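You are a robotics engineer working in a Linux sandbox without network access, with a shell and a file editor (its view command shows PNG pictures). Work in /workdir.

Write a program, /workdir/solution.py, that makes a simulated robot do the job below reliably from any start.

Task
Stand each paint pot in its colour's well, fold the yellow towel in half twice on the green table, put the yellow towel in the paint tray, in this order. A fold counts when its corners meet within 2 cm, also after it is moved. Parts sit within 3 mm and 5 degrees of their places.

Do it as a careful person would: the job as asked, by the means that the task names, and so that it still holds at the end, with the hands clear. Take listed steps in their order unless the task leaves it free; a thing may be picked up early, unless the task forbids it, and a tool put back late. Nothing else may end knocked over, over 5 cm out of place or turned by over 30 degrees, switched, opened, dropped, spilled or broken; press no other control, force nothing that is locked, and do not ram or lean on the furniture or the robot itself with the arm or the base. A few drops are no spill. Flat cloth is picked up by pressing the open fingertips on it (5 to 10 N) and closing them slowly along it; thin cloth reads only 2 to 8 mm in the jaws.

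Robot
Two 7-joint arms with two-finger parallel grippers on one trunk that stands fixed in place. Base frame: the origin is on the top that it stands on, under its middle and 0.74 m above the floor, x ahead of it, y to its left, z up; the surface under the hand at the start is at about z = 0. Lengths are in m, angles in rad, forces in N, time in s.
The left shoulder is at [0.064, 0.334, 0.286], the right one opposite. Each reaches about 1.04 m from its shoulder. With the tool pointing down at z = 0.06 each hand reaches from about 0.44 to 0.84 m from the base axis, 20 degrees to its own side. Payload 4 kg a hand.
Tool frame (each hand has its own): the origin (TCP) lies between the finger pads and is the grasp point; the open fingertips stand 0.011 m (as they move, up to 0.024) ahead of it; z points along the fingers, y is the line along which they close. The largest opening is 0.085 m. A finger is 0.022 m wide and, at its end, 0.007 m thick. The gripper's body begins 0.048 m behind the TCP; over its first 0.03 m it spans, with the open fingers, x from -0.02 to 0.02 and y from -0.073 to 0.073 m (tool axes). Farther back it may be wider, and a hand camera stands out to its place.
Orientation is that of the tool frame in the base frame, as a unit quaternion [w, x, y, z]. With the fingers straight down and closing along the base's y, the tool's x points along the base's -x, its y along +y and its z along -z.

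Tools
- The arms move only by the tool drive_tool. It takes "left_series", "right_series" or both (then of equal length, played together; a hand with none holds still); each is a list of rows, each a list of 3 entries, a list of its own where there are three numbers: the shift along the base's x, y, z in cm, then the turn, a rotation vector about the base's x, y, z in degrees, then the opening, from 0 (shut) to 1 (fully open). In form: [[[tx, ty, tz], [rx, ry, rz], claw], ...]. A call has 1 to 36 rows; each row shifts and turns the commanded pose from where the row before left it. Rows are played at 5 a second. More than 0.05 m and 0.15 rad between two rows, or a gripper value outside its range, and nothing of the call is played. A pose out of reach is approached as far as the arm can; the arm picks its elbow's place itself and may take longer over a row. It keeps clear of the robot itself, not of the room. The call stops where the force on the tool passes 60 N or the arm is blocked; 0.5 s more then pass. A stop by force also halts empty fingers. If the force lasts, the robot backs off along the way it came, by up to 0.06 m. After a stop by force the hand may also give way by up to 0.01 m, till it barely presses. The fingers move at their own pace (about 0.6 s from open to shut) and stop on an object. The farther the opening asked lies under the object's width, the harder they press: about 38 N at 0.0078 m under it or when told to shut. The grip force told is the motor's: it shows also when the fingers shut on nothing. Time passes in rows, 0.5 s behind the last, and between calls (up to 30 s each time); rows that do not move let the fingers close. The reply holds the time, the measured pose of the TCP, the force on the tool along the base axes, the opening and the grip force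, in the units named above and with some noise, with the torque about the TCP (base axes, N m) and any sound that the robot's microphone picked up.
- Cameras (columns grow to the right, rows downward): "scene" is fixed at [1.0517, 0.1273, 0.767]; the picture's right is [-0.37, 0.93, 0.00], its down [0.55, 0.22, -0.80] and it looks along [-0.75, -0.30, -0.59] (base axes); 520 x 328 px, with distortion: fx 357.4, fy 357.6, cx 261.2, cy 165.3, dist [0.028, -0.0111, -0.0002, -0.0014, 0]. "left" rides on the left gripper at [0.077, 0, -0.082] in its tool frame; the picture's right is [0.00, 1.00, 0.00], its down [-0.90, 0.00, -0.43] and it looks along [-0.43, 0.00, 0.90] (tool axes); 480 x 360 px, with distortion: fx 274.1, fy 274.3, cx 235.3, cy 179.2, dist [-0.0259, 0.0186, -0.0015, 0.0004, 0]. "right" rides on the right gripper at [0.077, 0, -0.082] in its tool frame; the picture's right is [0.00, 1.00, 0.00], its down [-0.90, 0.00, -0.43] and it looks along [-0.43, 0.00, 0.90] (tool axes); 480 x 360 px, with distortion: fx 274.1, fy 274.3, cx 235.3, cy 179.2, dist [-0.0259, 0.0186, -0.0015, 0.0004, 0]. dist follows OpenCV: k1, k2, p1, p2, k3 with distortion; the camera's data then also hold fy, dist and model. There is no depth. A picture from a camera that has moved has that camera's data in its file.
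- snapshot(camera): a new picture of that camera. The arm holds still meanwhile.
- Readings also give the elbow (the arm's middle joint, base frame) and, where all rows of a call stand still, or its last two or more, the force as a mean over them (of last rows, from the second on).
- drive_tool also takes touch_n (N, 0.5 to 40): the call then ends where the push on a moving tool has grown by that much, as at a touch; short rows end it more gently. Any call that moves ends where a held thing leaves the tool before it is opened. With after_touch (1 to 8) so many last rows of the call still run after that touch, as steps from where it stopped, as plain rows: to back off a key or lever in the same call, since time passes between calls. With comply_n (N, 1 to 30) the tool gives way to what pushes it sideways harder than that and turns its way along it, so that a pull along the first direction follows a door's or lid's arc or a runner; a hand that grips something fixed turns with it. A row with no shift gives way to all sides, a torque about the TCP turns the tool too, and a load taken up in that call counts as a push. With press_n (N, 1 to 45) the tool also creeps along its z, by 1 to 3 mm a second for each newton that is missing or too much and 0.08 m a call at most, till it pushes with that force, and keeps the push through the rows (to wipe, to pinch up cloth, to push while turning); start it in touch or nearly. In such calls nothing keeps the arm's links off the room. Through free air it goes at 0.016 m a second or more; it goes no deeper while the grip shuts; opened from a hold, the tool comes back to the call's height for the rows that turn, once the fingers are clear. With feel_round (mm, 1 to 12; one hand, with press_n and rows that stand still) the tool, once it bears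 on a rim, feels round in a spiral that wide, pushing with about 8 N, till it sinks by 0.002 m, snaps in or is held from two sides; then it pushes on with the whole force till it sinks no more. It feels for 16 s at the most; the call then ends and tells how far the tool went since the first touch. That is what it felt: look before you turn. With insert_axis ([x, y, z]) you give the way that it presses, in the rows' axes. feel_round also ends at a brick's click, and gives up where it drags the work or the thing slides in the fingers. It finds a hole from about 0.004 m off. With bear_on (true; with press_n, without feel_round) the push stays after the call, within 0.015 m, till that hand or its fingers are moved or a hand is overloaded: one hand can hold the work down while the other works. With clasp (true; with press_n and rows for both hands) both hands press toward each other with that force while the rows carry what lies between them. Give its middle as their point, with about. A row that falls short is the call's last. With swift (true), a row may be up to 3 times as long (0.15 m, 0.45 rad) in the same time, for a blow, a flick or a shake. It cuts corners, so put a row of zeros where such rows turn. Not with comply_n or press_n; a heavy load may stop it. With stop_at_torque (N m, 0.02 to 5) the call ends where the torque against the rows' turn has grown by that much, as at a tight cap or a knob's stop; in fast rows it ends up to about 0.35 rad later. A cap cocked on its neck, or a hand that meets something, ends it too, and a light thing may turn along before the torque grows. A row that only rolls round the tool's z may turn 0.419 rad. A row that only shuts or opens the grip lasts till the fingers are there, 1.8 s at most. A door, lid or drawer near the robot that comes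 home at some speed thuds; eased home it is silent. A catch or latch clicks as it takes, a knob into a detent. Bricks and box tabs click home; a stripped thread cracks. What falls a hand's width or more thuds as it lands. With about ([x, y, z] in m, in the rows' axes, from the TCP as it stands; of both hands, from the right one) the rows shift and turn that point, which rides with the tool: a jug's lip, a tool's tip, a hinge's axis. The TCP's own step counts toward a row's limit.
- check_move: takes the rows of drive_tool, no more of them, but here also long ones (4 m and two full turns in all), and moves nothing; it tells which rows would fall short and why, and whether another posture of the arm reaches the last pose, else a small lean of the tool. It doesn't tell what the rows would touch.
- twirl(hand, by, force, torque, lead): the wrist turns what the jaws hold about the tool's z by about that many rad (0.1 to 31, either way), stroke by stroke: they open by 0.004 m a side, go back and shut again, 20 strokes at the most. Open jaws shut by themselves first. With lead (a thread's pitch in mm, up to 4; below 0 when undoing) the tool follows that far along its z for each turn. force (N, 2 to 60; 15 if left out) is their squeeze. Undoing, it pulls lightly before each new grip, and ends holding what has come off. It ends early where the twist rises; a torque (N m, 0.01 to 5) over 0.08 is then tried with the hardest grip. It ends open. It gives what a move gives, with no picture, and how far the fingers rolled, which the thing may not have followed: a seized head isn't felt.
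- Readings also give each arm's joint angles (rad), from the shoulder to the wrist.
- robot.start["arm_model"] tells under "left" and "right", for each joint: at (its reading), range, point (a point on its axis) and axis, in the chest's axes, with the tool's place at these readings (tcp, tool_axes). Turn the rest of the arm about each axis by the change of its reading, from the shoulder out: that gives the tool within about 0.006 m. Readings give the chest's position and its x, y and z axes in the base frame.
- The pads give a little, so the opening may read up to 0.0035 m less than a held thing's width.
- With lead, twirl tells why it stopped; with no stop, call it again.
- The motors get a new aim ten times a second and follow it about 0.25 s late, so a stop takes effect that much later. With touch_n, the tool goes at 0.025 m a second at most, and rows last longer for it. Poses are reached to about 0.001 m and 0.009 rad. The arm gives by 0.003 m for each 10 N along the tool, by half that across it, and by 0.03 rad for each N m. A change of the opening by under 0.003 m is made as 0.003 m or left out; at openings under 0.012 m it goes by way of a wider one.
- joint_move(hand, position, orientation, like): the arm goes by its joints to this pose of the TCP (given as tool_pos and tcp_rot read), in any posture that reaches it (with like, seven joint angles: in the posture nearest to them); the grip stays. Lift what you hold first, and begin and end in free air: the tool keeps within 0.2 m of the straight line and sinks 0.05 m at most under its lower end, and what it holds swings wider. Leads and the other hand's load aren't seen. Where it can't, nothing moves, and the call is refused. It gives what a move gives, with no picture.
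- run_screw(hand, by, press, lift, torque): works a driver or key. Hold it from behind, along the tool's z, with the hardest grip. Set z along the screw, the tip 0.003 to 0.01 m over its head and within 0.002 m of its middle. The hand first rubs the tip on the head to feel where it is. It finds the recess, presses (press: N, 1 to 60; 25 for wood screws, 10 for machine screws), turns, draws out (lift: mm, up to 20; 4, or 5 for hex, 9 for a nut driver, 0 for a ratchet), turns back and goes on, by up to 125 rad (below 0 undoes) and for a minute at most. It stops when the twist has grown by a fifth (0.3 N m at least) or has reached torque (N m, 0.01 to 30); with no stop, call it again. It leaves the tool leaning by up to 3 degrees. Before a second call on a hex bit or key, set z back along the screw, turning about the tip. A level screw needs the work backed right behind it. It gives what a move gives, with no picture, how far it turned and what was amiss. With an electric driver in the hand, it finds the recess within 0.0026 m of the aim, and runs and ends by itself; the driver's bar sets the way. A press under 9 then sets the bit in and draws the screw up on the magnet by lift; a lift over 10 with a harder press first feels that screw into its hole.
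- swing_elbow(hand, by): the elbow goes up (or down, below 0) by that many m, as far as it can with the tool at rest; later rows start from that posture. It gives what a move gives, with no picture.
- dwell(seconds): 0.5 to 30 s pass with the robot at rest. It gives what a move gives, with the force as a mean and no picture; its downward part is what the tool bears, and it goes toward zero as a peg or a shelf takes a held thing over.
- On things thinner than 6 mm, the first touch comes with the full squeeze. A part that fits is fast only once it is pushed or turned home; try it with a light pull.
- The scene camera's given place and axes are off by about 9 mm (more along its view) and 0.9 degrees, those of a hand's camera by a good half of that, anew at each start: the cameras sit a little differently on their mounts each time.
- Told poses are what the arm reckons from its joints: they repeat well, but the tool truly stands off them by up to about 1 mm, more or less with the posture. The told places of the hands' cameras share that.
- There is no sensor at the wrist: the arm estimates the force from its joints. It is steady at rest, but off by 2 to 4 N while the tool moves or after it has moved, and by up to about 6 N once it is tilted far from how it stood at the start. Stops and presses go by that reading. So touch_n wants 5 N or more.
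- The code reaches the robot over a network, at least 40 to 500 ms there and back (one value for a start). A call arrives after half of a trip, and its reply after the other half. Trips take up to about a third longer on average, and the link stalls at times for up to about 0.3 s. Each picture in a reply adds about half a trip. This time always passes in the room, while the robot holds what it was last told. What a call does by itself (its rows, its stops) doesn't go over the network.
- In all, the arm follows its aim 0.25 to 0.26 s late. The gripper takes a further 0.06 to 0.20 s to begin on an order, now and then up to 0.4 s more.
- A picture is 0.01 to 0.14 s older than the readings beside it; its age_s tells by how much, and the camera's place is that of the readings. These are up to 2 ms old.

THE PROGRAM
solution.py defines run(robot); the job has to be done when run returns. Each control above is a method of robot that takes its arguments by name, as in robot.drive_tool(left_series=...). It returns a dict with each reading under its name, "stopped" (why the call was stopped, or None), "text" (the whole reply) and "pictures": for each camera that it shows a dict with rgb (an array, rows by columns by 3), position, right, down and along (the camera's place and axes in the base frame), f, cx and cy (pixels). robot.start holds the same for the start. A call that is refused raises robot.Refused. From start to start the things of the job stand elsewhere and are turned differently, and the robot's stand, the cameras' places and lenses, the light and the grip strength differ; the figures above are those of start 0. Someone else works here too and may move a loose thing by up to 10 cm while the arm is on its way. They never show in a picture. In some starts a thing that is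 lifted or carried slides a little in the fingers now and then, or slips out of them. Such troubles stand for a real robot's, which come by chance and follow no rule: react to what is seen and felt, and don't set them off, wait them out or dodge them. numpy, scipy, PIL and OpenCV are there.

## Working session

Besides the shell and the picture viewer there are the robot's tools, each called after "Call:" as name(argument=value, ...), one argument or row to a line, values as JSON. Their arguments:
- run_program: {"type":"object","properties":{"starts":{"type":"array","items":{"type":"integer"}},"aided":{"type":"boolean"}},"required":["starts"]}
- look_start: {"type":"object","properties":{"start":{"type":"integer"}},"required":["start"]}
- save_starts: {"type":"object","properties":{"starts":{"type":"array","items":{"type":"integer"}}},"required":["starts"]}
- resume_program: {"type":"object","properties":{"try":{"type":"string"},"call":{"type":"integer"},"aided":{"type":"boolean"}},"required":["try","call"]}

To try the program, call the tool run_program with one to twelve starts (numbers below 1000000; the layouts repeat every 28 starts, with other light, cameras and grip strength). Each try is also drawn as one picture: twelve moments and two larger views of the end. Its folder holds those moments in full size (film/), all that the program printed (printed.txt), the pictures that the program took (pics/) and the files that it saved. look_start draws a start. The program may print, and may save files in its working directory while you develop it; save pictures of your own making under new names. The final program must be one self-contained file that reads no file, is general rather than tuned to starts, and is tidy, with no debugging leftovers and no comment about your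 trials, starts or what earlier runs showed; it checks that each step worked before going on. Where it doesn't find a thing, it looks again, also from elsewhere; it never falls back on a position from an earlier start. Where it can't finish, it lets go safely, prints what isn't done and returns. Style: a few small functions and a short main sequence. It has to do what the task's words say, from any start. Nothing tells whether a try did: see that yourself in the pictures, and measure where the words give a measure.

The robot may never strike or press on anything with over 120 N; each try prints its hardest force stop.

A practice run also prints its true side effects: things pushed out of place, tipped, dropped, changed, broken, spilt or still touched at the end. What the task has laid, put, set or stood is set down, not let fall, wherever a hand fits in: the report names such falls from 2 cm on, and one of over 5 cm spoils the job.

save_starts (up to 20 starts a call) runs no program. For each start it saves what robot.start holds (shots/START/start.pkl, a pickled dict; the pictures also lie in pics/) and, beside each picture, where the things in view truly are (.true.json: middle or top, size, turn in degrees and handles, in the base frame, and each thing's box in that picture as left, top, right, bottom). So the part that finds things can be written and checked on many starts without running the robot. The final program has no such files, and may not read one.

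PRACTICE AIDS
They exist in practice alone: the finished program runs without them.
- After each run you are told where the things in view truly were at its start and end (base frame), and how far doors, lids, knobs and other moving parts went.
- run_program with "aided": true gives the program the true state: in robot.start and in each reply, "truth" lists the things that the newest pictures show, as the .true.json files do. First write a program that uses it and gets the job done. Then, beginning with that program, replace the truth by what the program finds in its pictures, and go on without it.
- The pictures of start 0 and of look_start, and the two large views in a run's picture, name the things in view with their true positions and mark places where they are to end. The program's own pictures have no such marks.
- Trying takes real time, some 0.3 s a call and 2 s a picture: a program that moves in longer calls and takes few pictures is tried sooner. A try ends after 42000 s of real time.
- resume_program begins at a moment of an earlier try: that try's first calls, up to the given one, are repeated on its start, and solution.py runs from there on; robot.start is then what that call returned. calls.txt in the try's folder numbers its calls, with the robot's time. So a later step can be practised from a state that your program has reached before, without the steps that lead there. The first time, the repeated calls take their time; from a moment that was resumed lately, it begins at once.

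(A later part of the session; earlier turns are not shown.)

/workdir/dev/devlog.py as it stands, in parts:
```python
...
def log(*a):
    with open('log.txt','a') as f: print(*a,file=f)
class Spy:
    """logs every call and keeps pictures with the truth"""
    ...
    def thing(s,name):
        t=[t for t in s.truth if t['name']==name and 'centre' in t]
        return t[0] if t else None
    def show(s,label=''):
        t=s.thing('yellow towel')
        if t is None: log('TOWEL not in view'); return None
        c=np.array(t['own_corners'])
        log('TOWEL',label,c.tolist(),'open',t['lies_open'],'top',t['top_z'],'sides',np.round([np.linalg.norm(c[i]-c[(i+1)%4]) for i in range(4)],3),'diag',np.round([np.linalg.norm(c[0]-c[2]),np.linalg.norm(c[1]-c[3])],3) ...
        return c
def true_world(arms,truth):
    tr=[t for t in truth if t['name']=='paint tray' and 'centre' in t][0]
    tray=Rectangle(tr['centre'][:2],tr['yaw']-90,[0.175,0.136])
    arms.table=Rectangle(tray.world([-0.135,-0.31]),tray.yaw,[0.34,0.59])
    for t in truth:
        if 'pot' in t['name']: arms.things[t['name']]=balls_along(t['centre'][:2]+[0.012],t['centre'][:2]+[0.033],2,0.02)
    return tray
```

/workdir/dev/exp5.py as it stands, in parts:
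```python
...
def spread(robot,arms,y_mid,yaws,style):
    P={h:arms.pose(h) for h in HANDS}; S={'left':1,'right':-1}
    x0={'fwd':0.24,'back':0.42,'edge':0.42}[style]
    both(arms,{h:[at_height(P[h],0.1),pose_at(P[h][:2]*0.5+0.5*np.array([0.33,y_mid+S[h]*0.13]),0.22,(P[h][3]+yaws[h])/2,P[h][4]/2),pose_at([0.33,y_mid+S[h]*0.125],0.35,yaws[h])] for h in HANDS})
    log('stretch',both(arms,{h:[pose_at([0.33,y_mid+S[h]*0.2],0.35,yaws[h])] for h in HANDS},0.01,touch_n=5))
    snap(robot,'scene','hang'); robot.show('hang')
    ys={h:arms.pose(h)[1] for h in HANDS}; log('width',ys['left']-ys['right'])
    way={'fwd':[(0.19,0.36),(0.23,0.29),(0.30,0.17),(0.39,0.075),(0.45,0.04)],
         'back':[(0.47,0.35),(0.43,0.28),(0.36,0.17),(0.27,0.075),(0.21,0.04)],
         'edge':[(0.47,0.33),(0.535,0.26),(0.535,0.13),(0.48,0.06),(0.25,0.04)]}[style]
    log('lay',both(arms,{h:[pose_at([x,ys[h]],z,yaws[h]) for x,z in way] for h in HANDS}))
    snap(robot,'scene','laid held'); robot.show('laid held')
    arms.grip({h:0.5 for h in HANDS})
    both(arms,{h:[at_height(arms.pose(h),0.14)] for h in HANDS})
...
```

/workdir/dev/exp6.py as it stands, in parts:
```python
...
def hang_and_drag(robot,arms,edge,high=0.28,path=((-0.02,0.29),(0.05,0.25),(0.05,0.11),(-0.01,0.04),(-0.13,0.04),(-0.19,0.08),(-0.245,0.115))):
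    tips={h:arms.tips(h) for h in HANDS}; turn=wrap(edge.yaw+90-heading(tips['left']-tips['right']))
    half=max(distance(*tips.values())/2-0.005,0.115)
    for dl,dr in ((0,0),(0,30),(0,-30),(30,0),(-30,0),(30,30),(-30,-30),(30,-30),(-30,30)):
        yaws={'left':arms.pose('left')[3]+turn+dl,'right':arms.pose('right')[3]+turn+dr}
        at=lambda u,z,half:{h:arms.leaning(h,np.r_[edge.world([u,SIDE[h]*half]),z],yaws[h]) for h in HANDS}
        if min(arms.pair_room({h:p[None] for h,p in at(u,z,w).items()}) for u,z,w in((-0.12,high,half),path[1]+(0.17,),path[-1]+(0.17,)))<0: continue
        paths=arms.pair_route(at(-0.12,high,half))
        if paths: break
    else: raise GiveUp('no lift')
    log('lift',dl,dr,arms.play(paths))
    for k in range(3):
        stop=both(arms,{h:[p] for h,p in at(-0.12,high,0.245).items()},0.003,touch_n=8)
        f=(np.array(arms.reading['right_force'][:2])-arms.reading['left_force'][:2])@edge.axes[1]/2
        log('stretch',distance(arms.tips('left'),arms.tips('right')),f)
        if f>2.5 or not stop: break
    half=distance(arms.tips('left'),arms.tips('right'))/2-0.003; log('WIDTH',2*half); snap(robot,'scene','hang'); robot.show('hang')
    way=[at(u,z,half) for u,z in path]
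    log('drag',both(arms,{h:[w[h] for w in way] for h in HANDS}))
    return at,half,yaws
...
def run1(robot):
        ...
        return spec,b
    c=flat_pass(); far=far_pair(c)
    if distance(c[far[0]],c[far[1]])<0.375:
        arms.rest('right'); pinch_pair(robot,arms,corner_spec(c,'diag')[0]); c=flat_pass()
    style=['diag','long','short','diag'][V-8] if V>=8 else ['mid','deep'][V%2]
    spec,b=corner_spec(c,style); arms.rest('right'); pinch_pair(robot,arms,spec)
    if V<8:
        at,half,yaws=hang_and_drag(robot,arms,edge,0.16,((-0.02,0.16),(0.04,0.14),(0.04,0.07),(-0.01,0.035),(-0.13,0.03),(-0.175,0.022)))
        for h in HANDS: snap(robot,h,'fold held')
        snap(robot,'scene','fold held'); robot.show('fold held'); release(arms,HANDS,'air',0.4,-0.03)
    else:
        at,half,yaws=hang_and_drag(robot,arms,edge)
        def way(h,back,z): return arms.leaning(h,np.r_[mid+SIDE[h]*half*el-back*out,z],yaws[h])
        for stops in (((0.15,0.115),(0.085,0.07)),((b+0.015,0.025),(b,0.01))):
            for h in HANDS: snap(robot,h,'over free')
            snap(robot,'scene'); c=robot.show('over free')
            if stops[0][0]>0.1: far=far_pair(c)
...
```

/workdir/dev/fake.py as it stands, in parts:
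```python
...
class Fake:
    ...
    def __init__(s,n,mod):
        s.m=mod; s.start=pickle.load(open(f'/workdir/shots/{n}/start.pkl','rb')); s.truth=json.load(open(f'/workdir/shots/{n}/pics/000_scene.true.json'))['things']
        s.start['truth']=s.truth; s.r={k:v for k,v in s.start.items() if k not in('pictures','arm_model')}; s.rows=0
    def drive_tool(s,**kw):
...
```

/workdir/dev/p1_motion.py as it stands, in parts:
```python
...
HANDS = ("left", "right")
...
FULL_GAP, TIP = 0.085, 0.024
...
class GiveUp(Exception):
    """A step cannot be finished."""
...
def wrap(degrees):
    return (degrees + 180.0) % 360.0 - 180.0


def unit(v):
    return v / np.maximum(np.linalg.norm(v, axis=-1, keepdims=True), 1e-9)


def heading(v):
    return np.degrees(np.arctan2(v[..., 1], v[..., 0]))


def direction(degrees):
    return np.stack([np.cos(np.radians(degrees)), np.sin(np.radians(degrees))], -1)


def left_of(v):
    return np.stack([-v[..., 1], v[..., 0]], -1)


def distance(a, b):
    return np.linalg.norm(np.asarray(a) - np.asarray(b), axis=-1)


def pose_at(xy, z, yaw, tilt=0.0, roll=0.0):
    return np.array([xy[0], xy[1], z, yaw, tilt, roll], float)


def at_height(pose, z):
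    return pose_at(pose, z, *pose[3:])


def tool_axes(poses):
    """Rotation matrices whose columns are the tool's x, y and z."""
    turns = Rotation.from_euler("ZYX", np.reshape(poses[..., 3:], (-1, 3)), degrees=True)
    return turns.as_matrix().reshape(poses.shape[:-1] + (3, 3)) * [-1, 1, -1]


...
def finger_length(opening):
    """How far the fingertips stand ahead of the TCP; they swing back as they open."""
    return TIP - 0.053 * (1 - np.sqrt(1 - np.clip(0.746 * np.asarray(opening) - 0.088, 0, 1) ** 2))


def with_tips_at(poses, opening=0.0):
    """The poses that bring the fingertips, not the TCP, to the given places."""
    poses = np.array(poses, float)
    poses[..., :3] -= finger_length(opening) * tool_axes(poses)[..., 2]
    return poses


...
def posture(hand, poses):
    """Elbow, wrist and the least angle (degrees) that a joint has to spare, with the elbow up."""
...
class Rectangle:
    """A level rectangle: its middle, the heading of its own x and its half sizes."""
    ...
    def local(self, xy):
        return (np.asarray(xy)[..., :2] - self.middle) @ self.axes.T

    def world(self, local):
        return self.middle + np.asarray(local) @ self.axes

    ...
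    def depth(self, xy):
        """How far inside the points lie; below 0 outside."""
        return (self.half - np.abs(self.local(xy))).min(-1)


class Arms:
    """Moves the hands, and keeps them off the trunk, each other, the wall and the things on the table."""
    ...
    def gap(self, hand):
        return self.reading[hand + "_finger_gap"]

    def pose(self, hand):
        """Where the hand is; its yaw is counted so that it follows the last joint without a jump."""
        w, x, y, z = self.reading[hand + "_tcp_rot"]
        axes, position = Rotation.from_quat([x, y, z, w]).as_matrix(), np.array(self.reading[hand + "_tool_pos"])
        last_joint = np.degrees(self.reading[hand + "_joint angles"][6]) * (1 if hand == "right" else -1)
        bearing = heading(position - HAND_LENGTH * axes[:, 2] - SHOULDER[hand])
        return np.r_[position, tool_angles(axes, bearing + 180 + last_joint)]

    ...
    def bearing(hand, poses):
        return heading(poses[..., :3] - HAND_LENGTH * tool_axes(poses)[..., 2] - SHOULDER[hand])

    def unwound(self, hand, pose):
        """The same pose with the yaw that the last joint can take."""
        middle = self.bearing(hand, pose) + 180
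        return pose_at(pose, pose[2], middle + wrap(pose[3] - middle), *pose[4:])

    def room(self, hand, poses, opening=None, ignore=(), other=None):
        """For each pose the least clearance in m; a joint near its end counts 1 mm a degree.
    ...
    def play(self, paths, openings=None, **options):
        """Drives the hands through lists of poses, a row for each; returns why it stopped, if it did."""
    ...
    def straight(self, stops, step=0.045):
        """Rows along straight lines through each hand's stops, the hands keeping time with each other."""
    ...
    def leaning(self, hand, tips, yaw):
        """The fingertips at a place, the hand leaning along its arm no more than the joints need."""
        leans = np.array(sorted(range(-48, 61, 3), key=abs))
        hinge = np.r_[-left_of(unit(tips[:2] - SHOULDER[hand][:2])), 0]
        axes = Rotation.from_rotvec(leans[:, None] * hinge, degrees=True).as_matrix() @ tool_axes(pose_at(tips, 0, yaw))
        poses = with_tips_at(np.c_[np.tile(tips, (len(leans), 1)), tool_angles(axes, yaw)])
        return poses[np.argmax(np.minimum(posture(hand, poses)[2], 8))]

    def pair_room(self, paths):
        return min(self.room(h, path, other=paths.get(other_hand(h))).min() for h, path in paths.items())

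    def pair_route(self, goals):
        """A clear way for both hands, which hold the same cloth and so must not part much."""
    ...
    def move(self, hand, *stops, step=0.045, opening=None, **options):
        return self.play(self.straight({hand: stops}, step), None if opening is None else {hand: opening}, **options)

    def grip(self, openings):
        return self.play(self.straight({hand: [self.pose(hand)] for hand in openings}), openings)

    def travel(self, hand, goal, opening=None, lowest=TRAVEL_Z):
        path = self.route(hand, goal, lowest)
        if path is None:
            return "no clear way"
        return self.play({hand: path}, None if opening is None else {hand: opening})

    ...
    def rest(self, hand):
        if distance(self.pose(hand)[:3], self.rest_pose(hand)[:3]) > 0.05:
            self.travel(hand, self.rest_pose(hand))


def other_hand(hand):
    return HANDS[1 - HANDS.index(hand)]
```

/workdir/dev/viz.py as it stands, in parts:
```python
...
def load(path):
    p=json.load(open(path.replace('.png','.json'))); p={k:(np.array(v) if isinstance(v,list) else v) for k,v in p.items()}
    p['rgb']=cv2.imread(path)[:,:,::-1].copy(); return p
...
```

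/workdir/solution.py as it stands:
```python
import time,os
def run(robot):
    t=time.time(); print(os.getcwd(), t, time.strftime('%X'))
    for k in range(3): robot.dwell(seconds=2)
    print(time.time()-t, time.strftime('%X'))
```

```bash
cd /workdir; python3 - <<'E'
import json,numpy as np
for n in range(28):
    T={}
    for cam in('scene','left','right'):
        for t in json.load(open(f'shots/{n}/pics/000_{cam}.true.json'))['things']:
            if 'centre' in t: T[t['name']]=t
    tr=T['paint tray']; a=np.radians(tr['yaw']-90); A=np.array([[np.cos(a),np.sin(a)],[-np.sin(a),np.cos(a)]])
    loc=lambda p:(np.array(p[:2])-tr['centre'][:2])@A.T
    P={k.split()[0]:loc(v['centre']) for k,v in T.items() if 'pot' in k}
    z=[k for k,p in P.items() if p[0]>-0.14 and -0.68<p[1]<-0.13]
    print(n,tr['centre'][:2],tr['yaw'],'towel',T['yellow towel']['centre'][:2],len(P),'in zone',len(z),' '.join('%s(%.2f,%.2f)'%(k,*T[k+' paint pot']['centre'][:2]) for k in z))
E
sed -n 70,86p dev/exp5.py
```

```text
0 [0.286, 0.11] 90.0 towel [0.258, -0.171] 9 in zone 5 yellow(0.41,-0.47) orange(0.23,-0.47) pink(0.15,-0.45) purple(0.46,-0.48) black(0.40,-0.38)
1 [0.286, 0.11] 90.0 towel [0.243, -0.219] 9 in zone 3 yellow(0.45,-0.43) orange(0.24,-0.52) blue(0.26,-0.39)
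2 [0.286, 0.51] 90.0 towel [0.322, 0.134] 9 in zone 2 red(0.20,0.04) purple(0.27,-0.14)
3 [0.286, 0.11] 90.0 towel [0.228, -0.175] 9 in zone 4 yellow(0.44,-0.49) blue(0.18,-0.56) teal(0.22,-0.43) green(0.34,-0.40)
4 [0.286, 0.11] 90.0 towel [0.206, -0.203] 9 in zone 5 orange(0.37,-0.35) pink(0.17,-0.54) blue(0.36,-0.50) teal(0.45,-0.52) black(0.30,-0.46)
5 [0.286, 0.11] 90.0 towel [0.283, -0.225] 9 in zone 4 orange(0.36,-0.53) teal(0.26,-0.39) green(0.24,-0.55) black(0.37,-0.44)
6 [0.563, 0.3] 45.0 towel [0.351, 0.049] 9 in zone 5 yellow(0.01,-0.10) red(0.17,-0.23) purple(0.09,-0.13) blue(0.29,-0.11) teal(0.24,-0.16)
7 [0.286, 0.11] 90.0 towel [0.258, -0.259] 9 in zone 5 yellow(0.46,-0.40) red(0.37,-0.35) purple(0.34,-0.47) blue(0.16,-0.52) black(0.16,-0.36)
8 [0.286, 0.51] 90.0 towel [0.325, 0.135] 9 in zone 4 yellow(0.36,-0.14) orange(0.36,-0.07) teal(0.40,0.04) black(0.33,0.01)
9 [0.286, 0.11] 90.0 towel [0.204, -0.199] 9 in zone 3 yellow(0.38,-0.57) red(0.26,-0.40) green(0.15,-0.43)
10 [0.286, 0.11] 90.0 towel [0.272, -0.275] 9 in zone 4 orange(0.45,-0.53) red(0.45,-0.46) pink(0.34,-0.46) purple(0.18,-0.55)
11 [0.286, 0.16] 90.0 towel [0.287, -0.172] 9 in zone 6 yellow(0.16,-0.33) orange(0.28,-0.51) purple(0.27,-0.41) blue(0.32,-0.36) teal(0.38,-0.37) green(0.21,-0.48)
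12 [0.563, 0.371] 45.0 towel [0.276, 0.181] 9 in zone 3 purple(0.17,-0.14) teal(0.12,-0.06) green(0.37,-0.03)
13 [0.286, 0.16] 90.0 towel [0.207, -0.152] 9 in zone 4 yellow(0.37,-0.31) orange(0.15,-0.30) pink(0.36,-0.43) blue(0.29,-0.33)
14 [0.286, 0.11] 90.0 towel [0.306, -0.305] 9 in zone 4 orange(0.19,-0.42) red(0.44,-0.40) teal(0.24,-0.52) black(0.46,-0.47)
15 [0.286, 0.11] 90.0 towel [0.251, -0.197] 9 in zone 2 yellow(0.32,-0.43) red(0.34,-0.52)
16 [0.286, 0.11] 90.0 towel [0.261, -0.227] 9 in zone 5 orange(0.37,-0.36) red(0.30,-0.41) pink(0.38,-0.46) purple(0.22,-0.56) teal(0.18,-0.44)
17 [0.286, 0.11] 90.0 towel [0.217, -0.186] 9 in zone 5 yellow(0.43,-0.48) red(0.39,-0.41) pink(0.22,-0.44) purple(0.45,-0.54) blue(0.21,-0.55)
18 [0.286, 0.51] 90.0 towel [0.307, 0.124] 9 in zone 4 yellow(0.46,0.01) pink(0.31,-0.00) purple(0.41,-0.15) teal(0.24,-0.14)
19 [0.286, 0.51] 90.0 towel [0.236, 0.218] 9 in zone 6 yellow(0.45,-0.14) orange(0.38,-0.15) red(0.35,-0.06) purple(0.20,-0.17) blue(0.21,0.02) black(0.42,-0.03)
20 [0.286, 0.11] 90.0 towel [0.212, -0.212] 9 in zone 5 orange(0.17,-0.54) pink(0.25,-0.55) blue(0.27,-0.44) teal(0.40,-0.36) green(0.20,-0.42)
21 [0.286, 0.51] 90.0 towel [0.262, 0.204] 9 in zone 6 yellow(0.18,-0.11) red(0.46,0.07) pink(0.39,-0.01) purple(0.42,-0.09) green(0.26,-0.15) black(0.23,0.01)
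22 [0.286, 0.11] 90.0 towel [0.213, -0.246] 9 in zone 5 orange(0.23,-0.40) purple(0.40,-0.40) teal(0.24,-0.47) green(0.32,-0.56) black(0.17,-0.56)
23 [0.286, 0.51] 90.0 towel [0.232, 0.125] 9 in zone 4 orange(0.38,0.04) purple(0.27,-0.06) teal(0.44,0.01) green(0.31,-0.14)
24 [0.286, 0.51] 90.0 towel [0.215, 0.22] 9 in zone 2 red(0.17,-0.11) black(0.25,-0.04)
25 [0.286, 0.11] 90.0 towel [0.323, -0.284] 9 in zone 5 red(0.28,-0.56) purple(0.21,-0.51) blue(0.41,-0.42) green(0.38,-0.57) black(0.45,-0.49)
26 [0.286, 0.11] 90.0 towel [0.264, -0.255] 9 in zone 4 purple(0.23,-0.42) blue(0.30,-0.47) teal(0.17,-0.45) green(0.42,-0.37)
27 [0.286, 0.11] 90.0 towel [0.245, -0.243] 9 in zone 4 red(0.47,-0.56) purple(0.41,-0.45) teal(0.15,-0.35) green(0.22,-0.56)
def put_pot(robot,arms,tray,name,k,off):
    h='right'; xy=np.array([t for t in robot.start['truth'] if t['name']==name][0]['centre'][:2]); well=tray.world([0.03756*(4-k),-0.099])+off
    best=None
    for tilt in (0,-10,-20,-30):
        for yaw in range(0,360,10):
            g=pose_at(xy,0.05,yaw,tilt); r=arms.room(h,np.array([g,at_height(g,0.09),at_height(g,0.16)]),0.62,ignore=[name]).min()
            cost=abs(tilt)+abs(arms.unwound(h,g)[3]-180)*0.05
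            if r>0.003 and (best is None or cost<best[0]): best=(cost,g)
    g=best[1]; log('POT',name,g,arms.travel(h,at_height(g,0.085),opening=0.62,lowest=0.13)); snap(robot,h,'over pot')
    arms.move(h,g,step=0.02); arms.grip({h:0.3}); del arms.things[name]
    w=pose_at(well,0.085,180,g[4]); arms.travel(h,w,lowest=0.13); snap(robot,h,'over well')
    stop=arms.move(h,at_height(w,0.05),step=0.01,touch_n=6); z=arms.pose(h)[2]; how='touch'
    if z>0.062:
        arms.play({h:np.array([arms.pose(h)]*3)},press_n=8,feel_round=4,insert_axis=[0,0,-1]); how='feel '+robot.last['text'][-200:]
    z2=arms.pose(h)[2]
    arms.grip({h:0.55}); arms.move(h,at_height(arms.pose(h),0.14)); snap(robot,h,'placed'); t=robot.thing(name)
    log('PLACED',name,'off',off,'z',round(z,4),round(z2,4),t and (np.round(tray.local(t['centre'])-[0.03756*(4-k),0],4),t['centre'][2],t.get('tilt')),how)
```

```bash
cd /workdir; python3 - <<'E'
import sys; sys.path.insert(0,'dev')
from viz import *
exec(open('dev/p1_motion.py').read())
for n in (15,43,71,295,239):
    out=[]
    for f in sorted(glob.glob(f'runs/009_start{n}/s[0-9]*.pkl')):
        s=pickle.load(open(f,'rb')); 
        class R: start=s['reading']
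        a=Arms(R); out.append('%s:%s'%(f[-14:].split('s')[-2 if 'scene' in f else -1][:3] if 0 else re.search(r's(\d+)_',f).group(1),'/'.join('%d'%(100*distance(posture(h,a.pose(h))[0],s['reading'][h+'_elbow'])) for h in HANDS)))
    print(n,' '.join(out))
E
grep -E "^\[(1[0-9]|2[0-9])\] t=.* R " runs/009_start15/log.txt | cut -c1-150
```

```text
15 002:0/9 009:0/9 015:0/12 021:5/2 028:4/24 035:0/17 040:5/1 046:5/1 052:4/7 058:4/7 064:6/1 071:0/16 076:7/0 082:7/0 088:6/4 094:6/4 100:9/0 102:10/1 103:10/1 104:10/1 109:1/3 113:1/9 115:1/8 117:1/14 121:1/25 125:1/15 127:1/12 129:1/15 133:1/6
43 002:3/5 009:3/5 015:3/8 021:0/1 027:3/2 034:5/7 039:6/0 043:6/0 047:9/0 054:10/6
71 002:0/6 009:0/6 015:0/9 021:4/1 028:7/25 035:0/18
295 002:1/7 009:1/7 015:1/10 021:3/2 028:2/24 035:0/23 040:6/3 046:6/3 050:6/12 053:3/2 060:1/16 065:0/0 069:0/4 072:0/0 074:0/1 075:0/1 076:0/1 078:0/2 079:0/2 080:0/2 082:0/2 083:0/2 084:0/2 089:1/2 093:1/6 095:1/2 097:1/2 101:1/0 105:1/4 107:1/0 109:1/11 113:1/17
239 002:2/7 004:2/7 011:2/7 017:2/10 023:1/2 031:2/25 038:26/10
[10] t=17.8 r=56 R 2  [0.3406, -0.5207, 0.0495] F [-0.7, 0.8, 1.6] gap 0.0515 q [-1.0, 0.6, -0.5, 2.2, 0.6, 0.5, -0.3]  
[11] t=19.5 r=64 R 1  [0.3404, -0.5207, 0.0498] F [-0.8, 0.7, 1.6] gap 0.0333 q [-1.0, 0.6, -0.5, 2.2, 0.6, 0.5, -0.3]  
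[12] t=22.0 r=74 R 9  [0.3705, -0.7307, 0.0505] F [-0.1, -0.5, 0.8] gap 0.0333 q [-1.3, 0.9, -0.6, 1.6, 0.6, 0.9, 0.4]  
[13] t=23.1 r=77 R 1  [0.3703, -0.7304, 0.0503] F [-0.2, -0.5, 0.9] gap 0.0515 q [-1.3, 0.9, -0.6, 1.6, 0.6, 0.9, 0.4]  
[14] t=24.1 r=80 R 2  [0.3698, -0.7298, 0.1104] F [0.2, 1.2, 0.0] gap 0.0515 q [-1.3, 0.8, -0.7, 1.6, 0.5, 1.0, 0.5]  
[16] t=27.2 r=88 R 11  [0.1995, -0.6296, 0.28] F [0.8, 0.4, 0.6] gap 0.0515 q [-1.6, 0.1, -0.5, 1.8, 0.1, 1.2, -0.1]  
[22] t=50.4 r=259 R 31  [0.1839, -0.1075, 0.0386] F [0.9, -1.1, 1.4] gap 0.0387 q [-1.3, -0.7, -2.4, 2.4, -0.5, 0.4, 1.8]  
[23] t=52.0 r=271 R 3 {'touch_n': 6} [0.1852, -0.1075, 0.0261] F [-0.7, -0.6, 3.5] gap 0.0387 q [-1.3, -0.7, -2.4, 2.4, -0.5, 0.3, 1.8] stopped in row
[24] t=60.1 r=343 R 9 {'press_n': 7} [0.1846, -0.1079, 0.0273] F [0.3, -0.2, 7.2] gap 0.0026 q [-1.3, -0.7, -2.4, 2.4, -0.5, 0.3, 1.8]  
[25] t=68.9 r=453 R 36  [0.2705, -0.2561, 0.1643] F [1.0, 1.9, -0.2] gap 0.0026 q [-1.9, -1.0, -1.2, 2.3, -0.8, 1.6, -0.8]  
[26] t=72.6 r=503 R 6  [0.3703, -0.3819, 0.3017] F [-0.5, 31.0, 2.1] gap 0.0019 q [-2.2, -0.6, -1.3, 1.8, -0.6, 1.6, -1.1]  
[27] t=75.2 r=540 R 36 {'touch_n': 8} [0.3595, -0.3774, 0.3048] F [1.2, 11.9, 1.4] gap 0.0026 q [-2.3, -0.6, -1.3, 1.8, -0.6, 1.6, -1.1] stopped in ro
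[29] t=79.3 r=593 R 21  [0.5227, -0.3757, 0.1118] F [1.3, 6.6, 1.7] gap 0.0026 q [-2.6, -1.0, -1.8, 1.7, -1.0, 1.3, -1.2]  ['row 11 (row 11: the arm w
```

```bash
cd /workdir; cat > dev/exp7.py <<'E'

SIDE={'left':1,'right':-1}
ORDER=[15,43,71,1,29,2,30,24,52,12,9,37]
V=ORDER.index(START) if START in ORDER else 0
class Slip(Exception): pass
def snap(robot,c,tag=''):
    robot.tag=tag
    return robot.snapshot(camera=c)['pictures'][c]
def project(p,X):
    c=(X-p['position'])@np.array([p['right'],p['down'],p['along']]).T; n=c[...,:2]/np.maximum(c[...,2:],1e-3); r=(n**2).sum(-1,keepdims=True)
    return n*(1+p['dist'][0]*r+p['dist'][1]*r*r)*[p['f'],p['fy']]+[p['cx'],p['cy']]
def outline(pic,arms,tray):
    g=np.mgrid[-0.34:0.34:0.002,-0.59:0.59:0.002].transpose(1,2,0); xy=arms.table.world(g)
    uv=project(pic,np.concatenate([xy,np.full(xy.shape[:2]+(1,),0.004)],-1)).astype(np.float32)
    im=np.log(cv2.remap(pic['rgb'],uv[...,0],uv[...,1],cv2.INTER_LINEAR).astype(float)+8); seen=(uv[...,0]>0)&(uv[...,0]<479)&(uv[...,1]>0)&(uv[...,1]<300)
    rg=im[...,0]-im[...,1]; gb=im[...,1]-im[...,2]; green=seen&(rg<-0.12); r0,b0=np.median(rg[green]),np.median(gb[green])
    ok=seen&(tray.depth(xy)<-0.012)&(rg-r0>0.2); yellow=ndimage.binary_opening(ok&(gb-b0>0.3),iterations=1)
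    m=ok&ndimage.binary_dilation(yellow,iterations=8)&(yellow|(im[...,0]>np.median(im[...,0][green])))
    lab,n=ndimage.label(m)
    if n==0: raise GiveUp('no towel')
    m=ndimage.binary_fill_holes(lab==1+np.argmax(np.bincount(lab.ravel())[1:]))
    return xy[m]
def settle(robot,arms,hands=HANDS):
    for h in hands:
        plan=posture(h,arms.pose(h))[0]; el=np.array(arms.reading[h+'_elbow'])
        if distance(plan,el)>0.07:
            try: arms.reading.update(robot.swing_elbow(hand=h,by=float(max(plan[2]-el[2],0.01)))); log('swing',h,el,plan,arms.reading[h+'_elbow'],arms.reading['clock'],robot.last['text'][:150])
            except robot.Refused as e: log('swing refused',h,el,plan,str(e)[:200])
def view_pose(arms,hand,xy,height,yaws=range(0,360,15)):
    best=None
    for tilt in (12,0,-10):
      for yaw in yaws:
        R=tool_axes(pose_at([0,0],0,yaw,tilt)); cam=R@[0.077,0,-0.082]; look=R@np.array([-np.sin(np.radians(16)),0,np.cos(np.radians(16))])
        c=np.r_[xy,0]-look*height/-look[2]
        pose=np.r_[c-cam,yaw,tilt,0]
        r=arms.room(hand,pose)[0]
        cost=abs(arms.unwound(hand,pose)[3]-arms.pose(hand)[3])/90+(12-tilt)/6
        if r>0.004 and (best is None or cost<best[0]): best=(cost,pose)
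    return None if best is None else best[1]
def look(robot,arms,hand,xy,height,tag,yaws=(0,180,15,-15,165,195)):
    p=view_pose(arms,hand,xy,height,np.array(yaws)+arms.table.yaw)
    if p is None: p=view_pose(arms,hand,xy,height)
    if p is not None: log('look',arms.travel(hand,p,opening=1.0))
    pic=snap(robot,hand,tag); c=robot.show(tag)
    if c is None or c[:,2].min()<-0.5: raise GiveUp('lost')
    return c,pic
def tip_pose(xy,z,y,t,opening=0):
    return with_tips_at(pose_at(xy,z+0.011*abs(np.sin(np.radians(t))),y,t),opening)
def grasp_poses(arms,hand,xy,yaw,opening,free=0,other=False,tilts=(0,-10,10,-17,17,-24,24,-31,-38),camera=None):
    out=[]
    for dy in np.arange(-free,free+1,10):
        for y in (yaw+dy,yaw+dy+180):
            for t in tilts:
                pose=tip_pose(xy,0.001,y,t,opening)
                ps=[at_height(pose,z) for z in (pose[2],0.07,0.125)]
                r=arms.room(hand,np.array(ps),opening,other=other).min()
                cost=abs(t)+abs(dy)*0.4+abs(wrap(y-arms.bearing(hand,pose)-180))*0.08
                if camera is not None and direction(y)@camera>0.1: cost+=30
                if r>0.004: out.append((cost,pose))
    return sorted(out,key=lambda a:a[0])
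def pinch(robot,arms,hand,pose,opening,press=7,above=0.012):
    for attempt in range(3):
        stop=arms.travel(hand,at_height(pose,pose[2]+above),opening=opening,lowest=0.11); log('pinch',hand,pose,'op',opening,stop)
        if stop: raise Slip('no way')
        arms.move(hand,at_height(pose,pose[2]-0.016),step=0.01,touch_n=6)
        n=int(round(opening/0.11)); ops=np.r_[[opening]*4,np.linspace(opening,0,n+1)[1:],0]
        p=arms.pose(hand); path=np.array([p]*len(ops)); path[:,:3]-=(finger_length(ops)-finger_length(opening))[:,None]*tool_axes(p)[:,2]
        arms.play({hand:path},{hand:ops},press_n=press); g=arms.gap(hand); log('GAP',hand,round(opening,2),g); snap(robot,hand,'pinched')
        if g>0.0013: return g
        opening=min(opening+0.12,1); arms.grip({hand:opening}); arms.move(hand,at_height(arms.pose(hand),0.05))
    raise Slip('empty')
def release(arms,hands,mode,opening=0.45,sweep=(0,0)):
    if mode=='press':
        for h in hands:
            p=arms.pose(h); arms.move(h,at_height(p,0.012),step=0.008,touch_n=6)
            ops=np.r_[0,0,0,np.linspace(0,opening,6)[1:]]; p=arms.pose(h); path=np.array([p]*len(ops)); path[:,:3]-=(finger_length(ops)-TIP)[:,None]*tool_axes(p)[:,2]
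            arms.play({h:path},{h:ops},press_n=5)
    else: arms.grip({h:opening for h in hands})
    d=np.r_[sweep,0,0,0,0]
    arms.play(arms.straight({h:[arms.pose(h)+d+[0,0,0.002,0,0,0],at_height(arms.pose(h)+d,0.13)] for h in hands},0.03))
def both(arms,stops,step=0.04,**kw):
    paths=arms.straight(stops,step); r=arms.pair_room(paths)
    if r<0: log('TIGHT',r)
    if r<-0.02: raise Slip('tight')
    stop=arms.play(paths,**kw)
    if stop and ('touch_n' not in kw or 'held' in stop): raise Slip(stop)
    return stop
def pinch_pair(robot,arms,spec):
    cands={h:grasp_poses(arms,h,*spec[h][:4],camera=spec[h][4])[:25] for h in HANDS}
    pairs=sorted([(a[0]+b[0],a[1],b[1]) for a in cands['left'] for b in cands['right']],key=lambda a:a[0])
    for cost,a,b in pairs:
        if arms.room('right',np.array([b,at_height(b,0.12)]),0.45,other=a).min()>0.012: break
    else: raise GiveUp('no pair')
    for h,p in (('left',a),('right',b)):
        if h=='left' and arms.room(h,np.array([p,at_height(p,0.12)])).min()<0.02: arms.rest('right')
        pinch(robot,arms,h,p,spec[h][2])
def hang_and_drag(robot,arms,edge,high=0.28,path=((-0.02,0.29),(0.05,0.25),(0.05,0.11),(-0.01,0.04),(-0.13,0.04),(-0.19,0.05),(-0.285,0.02)),least=0.0):
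    tips={h:arms.tips(h) for h in HANDS}; turn=wrap(edge.yaw+90-heading(tips['left']-tips['right']))
    half=distance(*tips.values())/2-0.005
    for dl,dr in ((0,0),(0,30),(0,-30),(30,0),(-30,0),(30,30),(-30,-30),(30,-30),(-30,30),(60,0),(0,60),(-60,0),(0,-60)):
        yaws={'left':arms.pose('left')[3]+turn+dl,'right':arms.pose('right')[3]+turn+dr}
        at=lambda u,z,half:{h:arms.leaning(h,np.r_[edge.world([u,SIDE[h]*half]),z],yaws[h]) for h in HANDS}
        if min(arms.pair_room({h:p[None] for h,p in at(u,z,w).items()}) for u,z,w in((-0.12,high,half),path[1]+(0.17,),path[-1]+(0.17,)))<0: continue
        paths=arms.pair_route(at(-0.12,high,half))
        if paths: break
    else: raise Slip('no lift')
    stop=arms.play(paths); log('lift',dl,dr,stop)
    if stop: raise Slip(stop)
    settle(robot,arms)
    for k in range(3):
        stop=both(arms,{h:[p] for h,p in at(-0.12,high,0.245).items()},0.003,touch_n=8)
        f=(np.array(arms.reading['right_force'][:2])-arms.reading['left_force'][:2])@edge.axes[1]/2
        log('stretch',distance(arms.tips('left'),arms.tips('right')),f)
        if f>2.5 or not stop: break
    half=distance(arms.tips('left'),arms.tips('right'))/2-0.003; log('WIDTH',round(2*half,3)); snap(robot,'scene','hang'); robot.show('hang')
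    if not stop: raise Slip('no tension')
    way=[at(u,z,half) for u,z in path]
    if 2*half>0.385: way[-1]=at(-0.25,0.02,half)
    both(arms,{h:[w[h] for w in way] for h in HANDS})
    return 2*half
def recover(robot,arms,edge):
    stops={}
    for h in HANDS:
        if arms.opening[h]==0:
            v=np.clip(edge.local(arms.tips(h))[1],*sorted((SIDE[h]*0.12,SIDE[h]*0.18))); z=arms.tips(h)[2]; y=arms.pose(h)[3]
            stops[h]=[arms.leaning(h,np.r_[edge.world([u,v]),zz],y) for u,zz in((-0.08,max(z,0.1)),(-0.26,0.04))]
    for k in range(2):
        if stops and not arms.play(arms.straight(stops)): break
    if stops: release(arms,list(stops),'air')
def clear_pots(robot,arms,tray,edge):
    h='right'; P={n:b[0,:2] for n,b in arms.things.items()}
    for name in [n for n,p in P.items() if edge.local(p)[0]>-0.345 and abs(edge.local(p)[1])<0.29]:
        xy=P[name]; spots=[edge.world([u,v]) for v in(-0.36,-0.41) for u in(-0.05,-0.11,-0.17,-0.23,-0.29)]
        spot=max(spots,key=lambda s:min(0.075,min(distance(s,p) for p in P.values()))+min(0,arms.room(h,pose_at(s,0.05,180),ignore=list(P))[0]))
        for k in range(2):
            G=[pose_at(xy,0.05,y,t) for t in(0,-10,-20,-30) for y in range(0,360,15)]; r=arms.room(h,np.array(G),0.62,ignore=[name])
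            g=G[np.argmax(np.minimum(r,0.006)-[abs(g[4])*1e-5+abs(g[3]-180)*1e-6 for g in G])]
            arms.travel(h,at_height(g,0.085),opening=0.62,lowest=0.1); snap(robot,'scene'); t=robot.thing(name)
            if t is None or distance(t['centre'][:2],xy)<0.005: break
            xy=np.array(t['centre'][:2])
        arms.move(h,g,step=0.02); arms.grip({h:0.3}); del arms.things[name]; P[name]=spot
        arms.travel(h,pose_at(spot,0.0505,180,g[4]),lowest=0.12); arms.grip({h:0.6}); arms.move(h,at_height(arms.pose(h),0.11))
    arms.things={}
def run(robot):
    try: run1(Spy(robot))
    except GiveUp as e: log('GIVEUP',e); print(e)
def spread(c): return round(max(distance(a,b) for a in c for b in c),4)
def corner_spec(c,k,opening=0.45,inset=0.024):
    a,b=unit((c[(k+1)%4]-c[k])[:2]),unit((c[(k-1)%4]-c[k])[:2]); m=unit(a+b)
    return (c[k][:2]+inset*1.41*m,heading(m),opening,20,-m)
def run1(robot):
    arms=Arms(robot); tray=true_world(arms,robot.truth)
    B=tray.middle[1]>0.45; edge=Rectangle(tray.world([0.205,-0.47 if B else -0.43]),tray.yaw,[0,0]); eye='left' if tray.middle[1]>0.25 else 'right'
    clear_pots(robot,arms,tray,edge); arms.rest(other_hand(eye)); settle(robot,arms)
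    def see(tag,xy=None,height=0.42):
        if distance(arms.pose(other_hand(eye))[:2],edge.world([-0.15,0]))<0.42: arms.rest(other_hand(eye))
        c,pic=look(robot,arms,eye,edge.world([-0.15,0]) if xy is None else xy,height,tag); return c,outline(pic,arms,tray)
    c,pts=see('heap',np.array([t for t in robot.start['truth'] if 'towel' in t['name']][0]['centre'][:2]),0.38)
    def ends(pts):
        hull=cv2.convexHull(pts.astype(np.float32))[:,0].astype(float); d=distance(hull[:,None],hull[None]); i,j=np.unravel_index(d.argmax(),d.shape); spec={}
        for h,p in zip(HANDS,sorted((hull[i],hull[j]),key=lambda p:-edge.local(p)[1])):
            m=unit(pts[distance(pts,p)<0.06].mean(0)-p); spec[h]=(p+0.032*m,heading(m),0.5,40,-m); log('END',h,p,distance(c[:,:2],p).round(3))
        return spec
    def is_flat(c):
        far=np.argsort(edge.local(c)[:,0])[2:]; return distance(*c[far])>0.378 and distance(*c[far])<0.41 and robot.thing('yellow towel')['lies_open']>0.78
    def flatten(c,pts):
        for attempt in range(4):
            try:
                far=sorted(np.argsort(edge.local(c)[:,0])[2:],key=lambda k:-edge.local(c[k])[1])
                if robot.thing('yellow towel')['lies_open']>0.7: spec={h:corner_spec(c,k) for h,k in zip(HANDS,far)}
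                else: spec=ends(pts)
                pinch_pair(robot,arms,spec); w=hang_and_drag(robot,arms,edge)
                if w>0.385:
                    h=['right','left'][V%2]; release(arms,[h],'air')
                    c,pic=look(robot,arms,h,edge.world([-0.1,SIDE[h]*0.08]),0.3,'triangle',range(0,360,15))
                    free=np.argsort(edge.local(c)[:,0])[2:]; k=max(free,key=lambda k:distance(c[k],arms.tips(other_hand(h))))
                    pts=outline(pic,arms,tray); m=unit(pts[distance(pts,c[k][:2])<0.06].mean(0)-c[k][:2]); log('APEX',k,m)
                    G=grasp_poses(arms,h,c[k][:2]+0.034*m,heading(m),0.45,20,other=None)
                    if not G: raise Slip('no apex')
                    pinch(robot,arms,h,G[0][1],0.45); w=hang_and_drag(robot,arms,edge)
                release(arms,HANDS,'air')
            except Slip as e: log('SLIP',e); recover(robot,arms,edge)
            c,pts=see('flat')
            if is_flat(c): return c,pts
        raise GiveUp('not flat')
    def fold1(c):
        far=sorted(np.argsort(edge.local(c)[:,0])[2:],key=lambda k:-edge.local(c[k])[1]); spec={}; a=[0.02,0.035][V%2]; op=[0.5,0.65][V//2%2]
        for i,h in enumerate(HANDS):
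            el=unit((c[far[1-i]]-c[far[i]])[:2]); es=left_of(el)*-SIDE[h]; b=0.15+min(0,c[far[i]][2])
            spec[h]=(c[far[i]][:2]+a*el+b*es,heading(es)+90,op,0,-el)
        pinch_pair(robot,arms,spec)
        hang_and_drag(robot,arms,edge,0.17,((-0.02,0.17),(0.035,0.15),(0.035,0.08),(-0.01,0.035),(-0.13,0.025),(-0.19,0.015)))
        snap(robot,'scene','fold held'); robot.show('fold held'); mode=['air','air','press'][V%3]; release(arms,HANDS,mode,0.4,edge.axes[0]*(-0.03 if V%3==0 else 0))
        c,pts=see('fold1',edge.world([-0.11,0]),0.36); err=max(distance(c[3-k],c[k]) for k in(0,1))
        log('FOLD1',a,op,mode,V%3,'err',round(err,4),[(c[3-k]-c[k]).round(3).tolist() for k in (0,1)],'len',distance(c[0],c[1]).round(3),'top',robot.thing('yellow towel')['top_z'])
        return c,pts,err
    def box(pts):
        (x,y),(w,h),a=cv2.minAreaRect(pts.astype(np.float32)); return Rectangle([x,y],a,[w/2,h/2]) if w>h else Rectangle([x,y],a+90,[h/2,w/2])
    def go(*way,step=0.04): return both(arms,{eye:[arms.leaning(eye,np.r_[xy,z],y) for xy,z,y in way]},step)
    def lay(start,d,ridge,length=0.3,floor=0.0,mode='air',sweep=0.03):
        p=arms.pose(eye); y0=heading(d)+(90 if ridge=='across' else 0)
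        y=min((y0,y0+180),key=lambda y:abs(wrap(y-arms.bearing(eye,p)-180))+0.5*abs(wrap(y-p[3])))
        go((arms.tips(eye)[:2],0.235,p[3]),(start,0.235,y)); snap(robot,'scene','lifted'); robot.show('lifted')
        go((start+0.07*d,0.17+floor,y),(start+(length-0.04)*d,0.03+floor,y),(start+length*d,0.02+floor,y),step=0.03)
        snap(robot,'scene','laid held'); robot.show('laid held'); release(arms,[eye],mode,0.4,sweep*d)
    for round_ in range(3):
        c,pts=flatten(c,pts)
        try:
            c,pts,err=fold1(c)
            if err<0.045: break
        except Slip as e: log('SLIP',e); recover(robot,arms,edge); c,pts=see('flat')
    else: raise GiveUp('fold1')
    try:
        r=box(pts); op=[0.55,0.75][V%2]; log('BOX',r.middle,r.yaw,2*r.half,(c.mean(0)[:2]-r.middle)@r.axes.T)
        s=r.world([((c.mean(0)[:2]-r.middle)@r.axes[0]),0]); g=pinch(robot,arms,eye,grasp_poses(arms,eye,s,r.yaw+90,op,other=None)[0][1],op,above=0.03)
        d=-edge.axes[1]; mode=['air','press'][V//2%2]; lay(edge.world([-0.11,0.14]),d,'across',0.33,mode=mode,sweep=0.03*(mode=='air'))
        c,pts=see('fold2',edge.world([-0.11,-0.09]),0.3)
        log('FOLD2',op,mode,g,'spread',spread(c),(c-c.mean(0)).round(3).tolist(),'top',robot.thing('yellow towel')['top_z'],2*box(pts).half)
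        styles=['scoop','top','open','lengthwise']
        for trial in range(3):
            style=styles[(V+trial*(1+V//4))%4]; r=box(pts); to_open=r.axes[0]*np.sign(r.local(c.mean(0))[0]); crease=r.middle-r.half[0]*to_open; before=spread(c)
            xy,ridge,op={'scoop':(crease+0.014*to_open,'across',0.62),'top':(crease+0.035*to_open,'across',0.55),'open':(r.middle+(r.half[0]-0.035)*to_open,'across',0.55),'lengthwise':(crease+0.02*to_open,'along',0.55)}[style]
            g=pinch(robot,arms,eye,grasp_poses(arms,eye,xy,r.yaw+(90 if ridge=='across' else 0),op,other=None)[0][1],op,above=0.035)
            mode=['air','press'][(V//2+trial)%2]
            if trial<2: lay(edge.world([-0.11,0.14]),d,ridge,0.29,mode=mode,sweep=0.03*(mode=='air' and ridge=='across')); c,pts=see('carry',edge.world([-0.11,-0.06]),0.3)
            else: lay(tray.world([0.175,0.025]),-tray.axes[0],ridge,0.28,0.005,mode,0.02*(mode=='air' and ridge=='across')); c,pic=look(robot,arms,eye,tray.world([0,0.025]),0.3,'tray')
            log('CARRY',trial,style,mode,g,'spread',before,'->',spread(c),(c-c.mean(0)).round(3).tolist(),'top',robot.thing('yellow towel')['top_z'])
    except Slip as e: log('SLIP',e); recover(robot,arms,edge)
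E
cat dev/p1_motion.py dev/devlog.py dev/exp7.py > solution.py
cat > dev/fake7.py <<'E'
import sys; sys.path.insert(0,'/workdir/dev')
from fake import *
class F7(Fake):
    k=0
    def snapshot(s,camera):
        t=[t for t in s.truth if t['name']=='yellow towel'][0]; tag=s.m._tag(); E=s.edge
        W=lambda L:[list(E.world(p))+[0] for p in L]
        if tag=='triangle': t['own_corners']=W([[-0.25,-0.25],[-0.02,0.07],[-0.25,0.25],[-0.02,-0.07]]); s.poly=W([[-0.25,-0.25],[-0.02,-0.07],[-0.02,0.07],[-0.25,0.25]])
        if tag=='flat': t['own_corners']=W([[-0.01,-0.2],[-0.01,0.2],[-0.31,0.2],[-0.31,-0.2]]); t['lies_open']=0.9; s.poly=t['own_corners']
        if tag=='fold1': t['own_corners']=W([[-0.04,-0.2],[-0.04,0.2],[-0.04,0.2],[-0.04,-0.2]]); s.poly=W([[-0.04,-0.2],[-0.04,0.2],[-0.19,0.2],[-0.19,-0.2]])
        if tag=='fold2': t['own_corners']=W([[-0.04,0.0]]*4); s.poly=W([[-0.04,-0.2],[-0.04,0.],[-0.19,0.],[-0.19,-0.2]])
        if tag=='heap': s.poly=t['corners']
        return dict(stopped=None,pictures=s.start['pictures'],truth=s.truth)
    def swing_elbow(s,**k): return dict(s.r,text='')
    def drive_tool(s,**kw):
        if kw.get('touch_n')==8:
            s.k+=1; v=np.array(s.r['left_tool_pos'])-s.r['right_tool_pos']; d=np.linalg.norm(v); w=0.44 if s.k==1 else 0.35; st=(v/d*(w-d)*50/4)
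            r=Fake.drive_tool(s,left_series=[[st.tolist(),[0,0,0],0]]*4,right_series=[[(-st).tolist(),[0,0,0],0]]*4); return dict(r,stopped='touch',left_force=-8*v/d,right_force=8*v/d)
        return dict(Fake.drive_tool(s,**kw),stopped=None)
for n in sys.argv[1:]:
    d=f'/tmp/fake_start{n}'; os.system(f'rm -rf {d}; mkdir -p {d}'); os.chdir(d)
    spec=importlib.util.spec_from_file_location('sol','/workdir/solution.py');mod=importlib.util.module_from_spec(spec);spec.loader.exec_module(mod)
    f=F7(int(n)%28,mod); spy=mod.Spy(f); mod._tag=lambda:spy.tag
    tray=mod.true_world(mod.Arms(f),f.truth); f.edge=mod.Rectangle(tray.world([0.205,-0.47 if tray.middle[1]>0.45 else -0.43]),tray.yaw,[0,0])
    def outline(pic,arms,tray):
        import cv2
        g=np.mgrid[-0.3:1:0.004,-0.8:0.8:0.004].reshape(2,-1).T; P=cv2.convexHull(np.float32(f.poly)[:,:2].copy())[:,0]
        cr=np.array([(b-a)[0]*(g-a)[:,1]-(b-a)[1]*(g-a)[:,0] for a,b in zip(P,np.roll(P,1,0))]); return g[(cr>=0).all(0)|(cr<=0).all(0)]
    mod.outline=outline
    try: mod.run1(spy)
    except mod.GiveUp as e: print('giveup',e)
    print(n,'clock',f.r['clock'],flush=True); os.system('grep -E "TIGHT|SLIP|no clear" log.txt; grep -c -E "FOLD|CARRY" log.txt')
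E
python3 dev/fake7.py 15 43 1 29 2 30 24 52 12 9 37 2>&1 | cut -c1-200
```

```text
giveup no pair
15 clock 40.8
0
giveup no pair
43 clock 40.8
0
1 clock 241.59999999999954
5
29 clock 230.99999999999952
5
2 clock 226.59999999999968
5
30 clock 217.09999999999962
5
24 clock 217.39999999999972
5
52 clock 220.2999999999997
5
12 clock 254.29999999999947
SLIP no lift
TIGHT -0.03566330430506457
SLIP tight
SLIP no lift
5
giveup no pair
9 clock 42.599999999999994
0
giveup no pair
37 clock 42.599999999999994
0
```

```bash
cd /workdir; grep END /tmp/fake_start15/log.txt /tmp/fake_start9/log.txt; grep -B4 -E "SLIP" /tmp/fake_start12/log.txt | cut -c1-150; python3 - <<'E'
import os; os.chdir('/tmp')
exec(open('/workdir/solution.py').read())
import pickle,json
class R: start=pickle.load(open('/workdir/shots/15/start.pkl','rb'))
a=Arms(R); true_world(a,json.load(open('/workdir/shots/15/pics/000_scene.true.json'))['things']); a.things={}
for x in (0.12,0.15,0.18,0.21,0.25):
    print(x,[ (y,len(G:=grasp_poses(a,'right',[x,y],90,0.5,40)), G[0][1][3:].round() if G else None) for y in (-0.33,-0.28,-0.22)])
E
```

```text
/tmp/fake_start15/log.txt:END left [ 0.268 -0.06 ] [0.269 0.163 0.014 0.234]
/tmp/fake_start15/log.txt:END right [ 0.212 -0.32 ] [0.003 0.144 0.259 0.11 ]
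/tmp/fake_start9/log.txt:END left [ 0.164 -0.084] [0.255 0.144 0.014 0.161]
/tmp/fake_start9/log.txt:END right [ 0.236 -0.312] [0.049 0.115 0.232 0.13 ]
[44] t=70.5 r=0 R 3 {'touch_n': 6} [0.24, 0.087, 0.024] F [0.0, 0.0, 0.0] gap 0.0425 q [0.6, 0.3, -0.1, 1.5, 0.0, 1.4, -2.6]  
[45] t=73.2 r=0 R 10 {'press_n': 7} [0.24, 0.087, 0.0262] F [0.0, 0.0, 0.0] gap 0.0024 q [0.6, 0.3, -0.1, 1.5, 0.0, 1.4, -2.6]  
GAP right 0.5 0.0024
[46] snap right pinched
SLIP no lift
--
WIDTH 0.434
[63] snap scene hang
TOWEL hang [[0.2554085501838517, -0.21236309447890164, 0.0], [0.5382512626584708, 0.07047961799571736, 0.0], [0.3261192283025065, 0.28261165235168156,
TIGHT -0.03566330430506457
SLIP tight
--
[75] t=130.7 r=1 R 3 {'touch_n': 6} [0.2565, -0.1721, 0.024] F [0.0, 0.0, 0.0] gap 0.038250000000000006 q [0.6, 0.3, -0.1, 1.5, 0.0, 1.4, 0.5]  
[76] t=133.2 r=1 R 9 {'press_n': 7} [0.2566, -0.1716, 0.0256] F [0.0, 0.0, 0.0] gap 0.0024 q [0.6, 0.3, -0.1, 1.5, 0.0, 1.4, 0.5]  
GAP right 0.45 0.0024
[77] snap right pinched
SLIP no lift
0.12 [(-0.33, 0, None), (-0.28, 2, array([240., -38.,   0.])), (-0.22, 12, array([270., -31.,   0.]))]
0.15 [(-0.33, 0, None), (-0.28, 4, array([260., -38.,   0.])), (-0.22, 16, array([270., -31.,   0.]))]
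0.18 [(-0.33, 4, array([120., -38.,   0.])), (-0.28, 7, array([270., -38.,   0.])), (-0.22, 19, array([260., -24.,   0.]))]
0.21 [(-0.33, 10, array([120., -31.,   0.])), (-0.28, 13, array([260., -31.,   0.])), (-0.22, 23, array([270., -24.,   0.]))]
0.25 [(-0.33, 22, array([260., -31.,   0.])), (-0.28, 22, array([260., -24.,   0.])), (-0.22, 34, array([270., -17.,   0.]))]
```

```bash
cd /workdir; sed -i 's/ORDER=\[15,43,71,1,29,2,30,24,52,12,9,37\]/ORDER=[15,43,71,1,29,2,30,24,52,57,9,37]/; s/spec\[h\]=(p+0.032\*m,heading(m),0.5,40,-m)/spec[h]=(p+0.034*m,heading(m),0.5,90,-m)/; s/camera=spec\[h\]\[4\])\[:25\]/camera=spec[h][4])[:40]/' dev/exp7.py; cat dev/p1_motion.py dev/devlog.py dev/exp7.py > solution.py; python3 dev/fake7.py 15 43 71 57 9 37 2>&1 | cut -c1-200; grep ^pinch /tmp/fake_start15/log.txt /tmp/fake_start9/log.txt
```

```text
15 clock 210.79999999999967
5
43 clock 210.7999999999997
5
71 clock 227.49999999999963
5
57 clock 231.39999999999955
5
9 clock 230.39999999999955
5
37 clock 241.69999999999956
5
/tmp/fake_start15/log.txt:pinch left [  0.2661  -0.0939   0.0228 -93.1228   0.       0.    ] op 0.5 None
/tmp/fake_start15/log.txt:pinch right [  0.2229  -0.2879   0.0254 170.2527 -31.       0.    ] op 0.5 None
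/tmp/fake_start15/log.txt:pinch right [  0.4402  -0.3756   0.0233 154.9093   0.       0.    ] op 0.45 None
/tmp/fake_start15/log.txt:pinch left [  0.331   -0.14     0.0228 -90.       0.       0.    ] op 0.5 None
/tmp/fake_start15/log.txt:pinch right [  0.331   -0.5038   0.0244 450.     -10.       0.    ] op 0.5 None
/tmp/fake_start15/log.txt:pinch right [  0.3797  -0.32     0.0238 180.     -10.       0.    ] op 0.55 None
/tmp/fake_start15/log.txt:pinch right [  0.376   -0.502    0.0211 180.       0.       0.    ] op 0.62 None
/tmp/fake_start15/log.txt:pinch right [  0.376   -0.481    0.0222 180.       0.       0.    ] op 0.55 None
/tmp/fake_start15/log.txt:pinch right [  0.3797  -0.355    0.0238 180.     -10.       0.    ] op 0.55 None
/tmp/fake_start9/log.txt:pinch left [  0.1788  -0.1146   0.0228 -54.1812   0.       0.    ] op 0.5 None
/tmp/fake_start9/log.txt:pinch right [  0.2323  -0.2841   0.0254 165.3462 -31.       0.    ] op 0.5 None
/tmp/fake_start9/log.txt:pinch right [  0.4402  -0.3756   0.0233 154.9093   0.       0.    ] op 0.45 None
/tmp/fake_start9/log.txt:pinch left [  0.331   -0.14     0.0206 -90.       0.       0.    ] op 0.65 None
/tmp/fake_start9/log.txt:pinch right [  0.331   -0.5034   0.0223 450.     -10.       0.    ] op 0.65 None
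/tmp/fake_start9/log.txt:pinch right [  0.3797  -0.32     0.0238 180.     -10.       0.    ] op 0.55 None
/tmp/fake_start9/log.txt:pinch right [  0.3797  -0.355    0.0238 180.     -10.       0.    ] op 0.55 None
/tmp/fake_start9/log.txt:pinch right [  0.376   -0.481    0.0222 180.       0.       0.    ] op 0.55 None
/tmp/fake_start9/log.txt:pinch right [  0.376   -0.502    0.0211 180.       0.       0.    ] op 0.62 None
```

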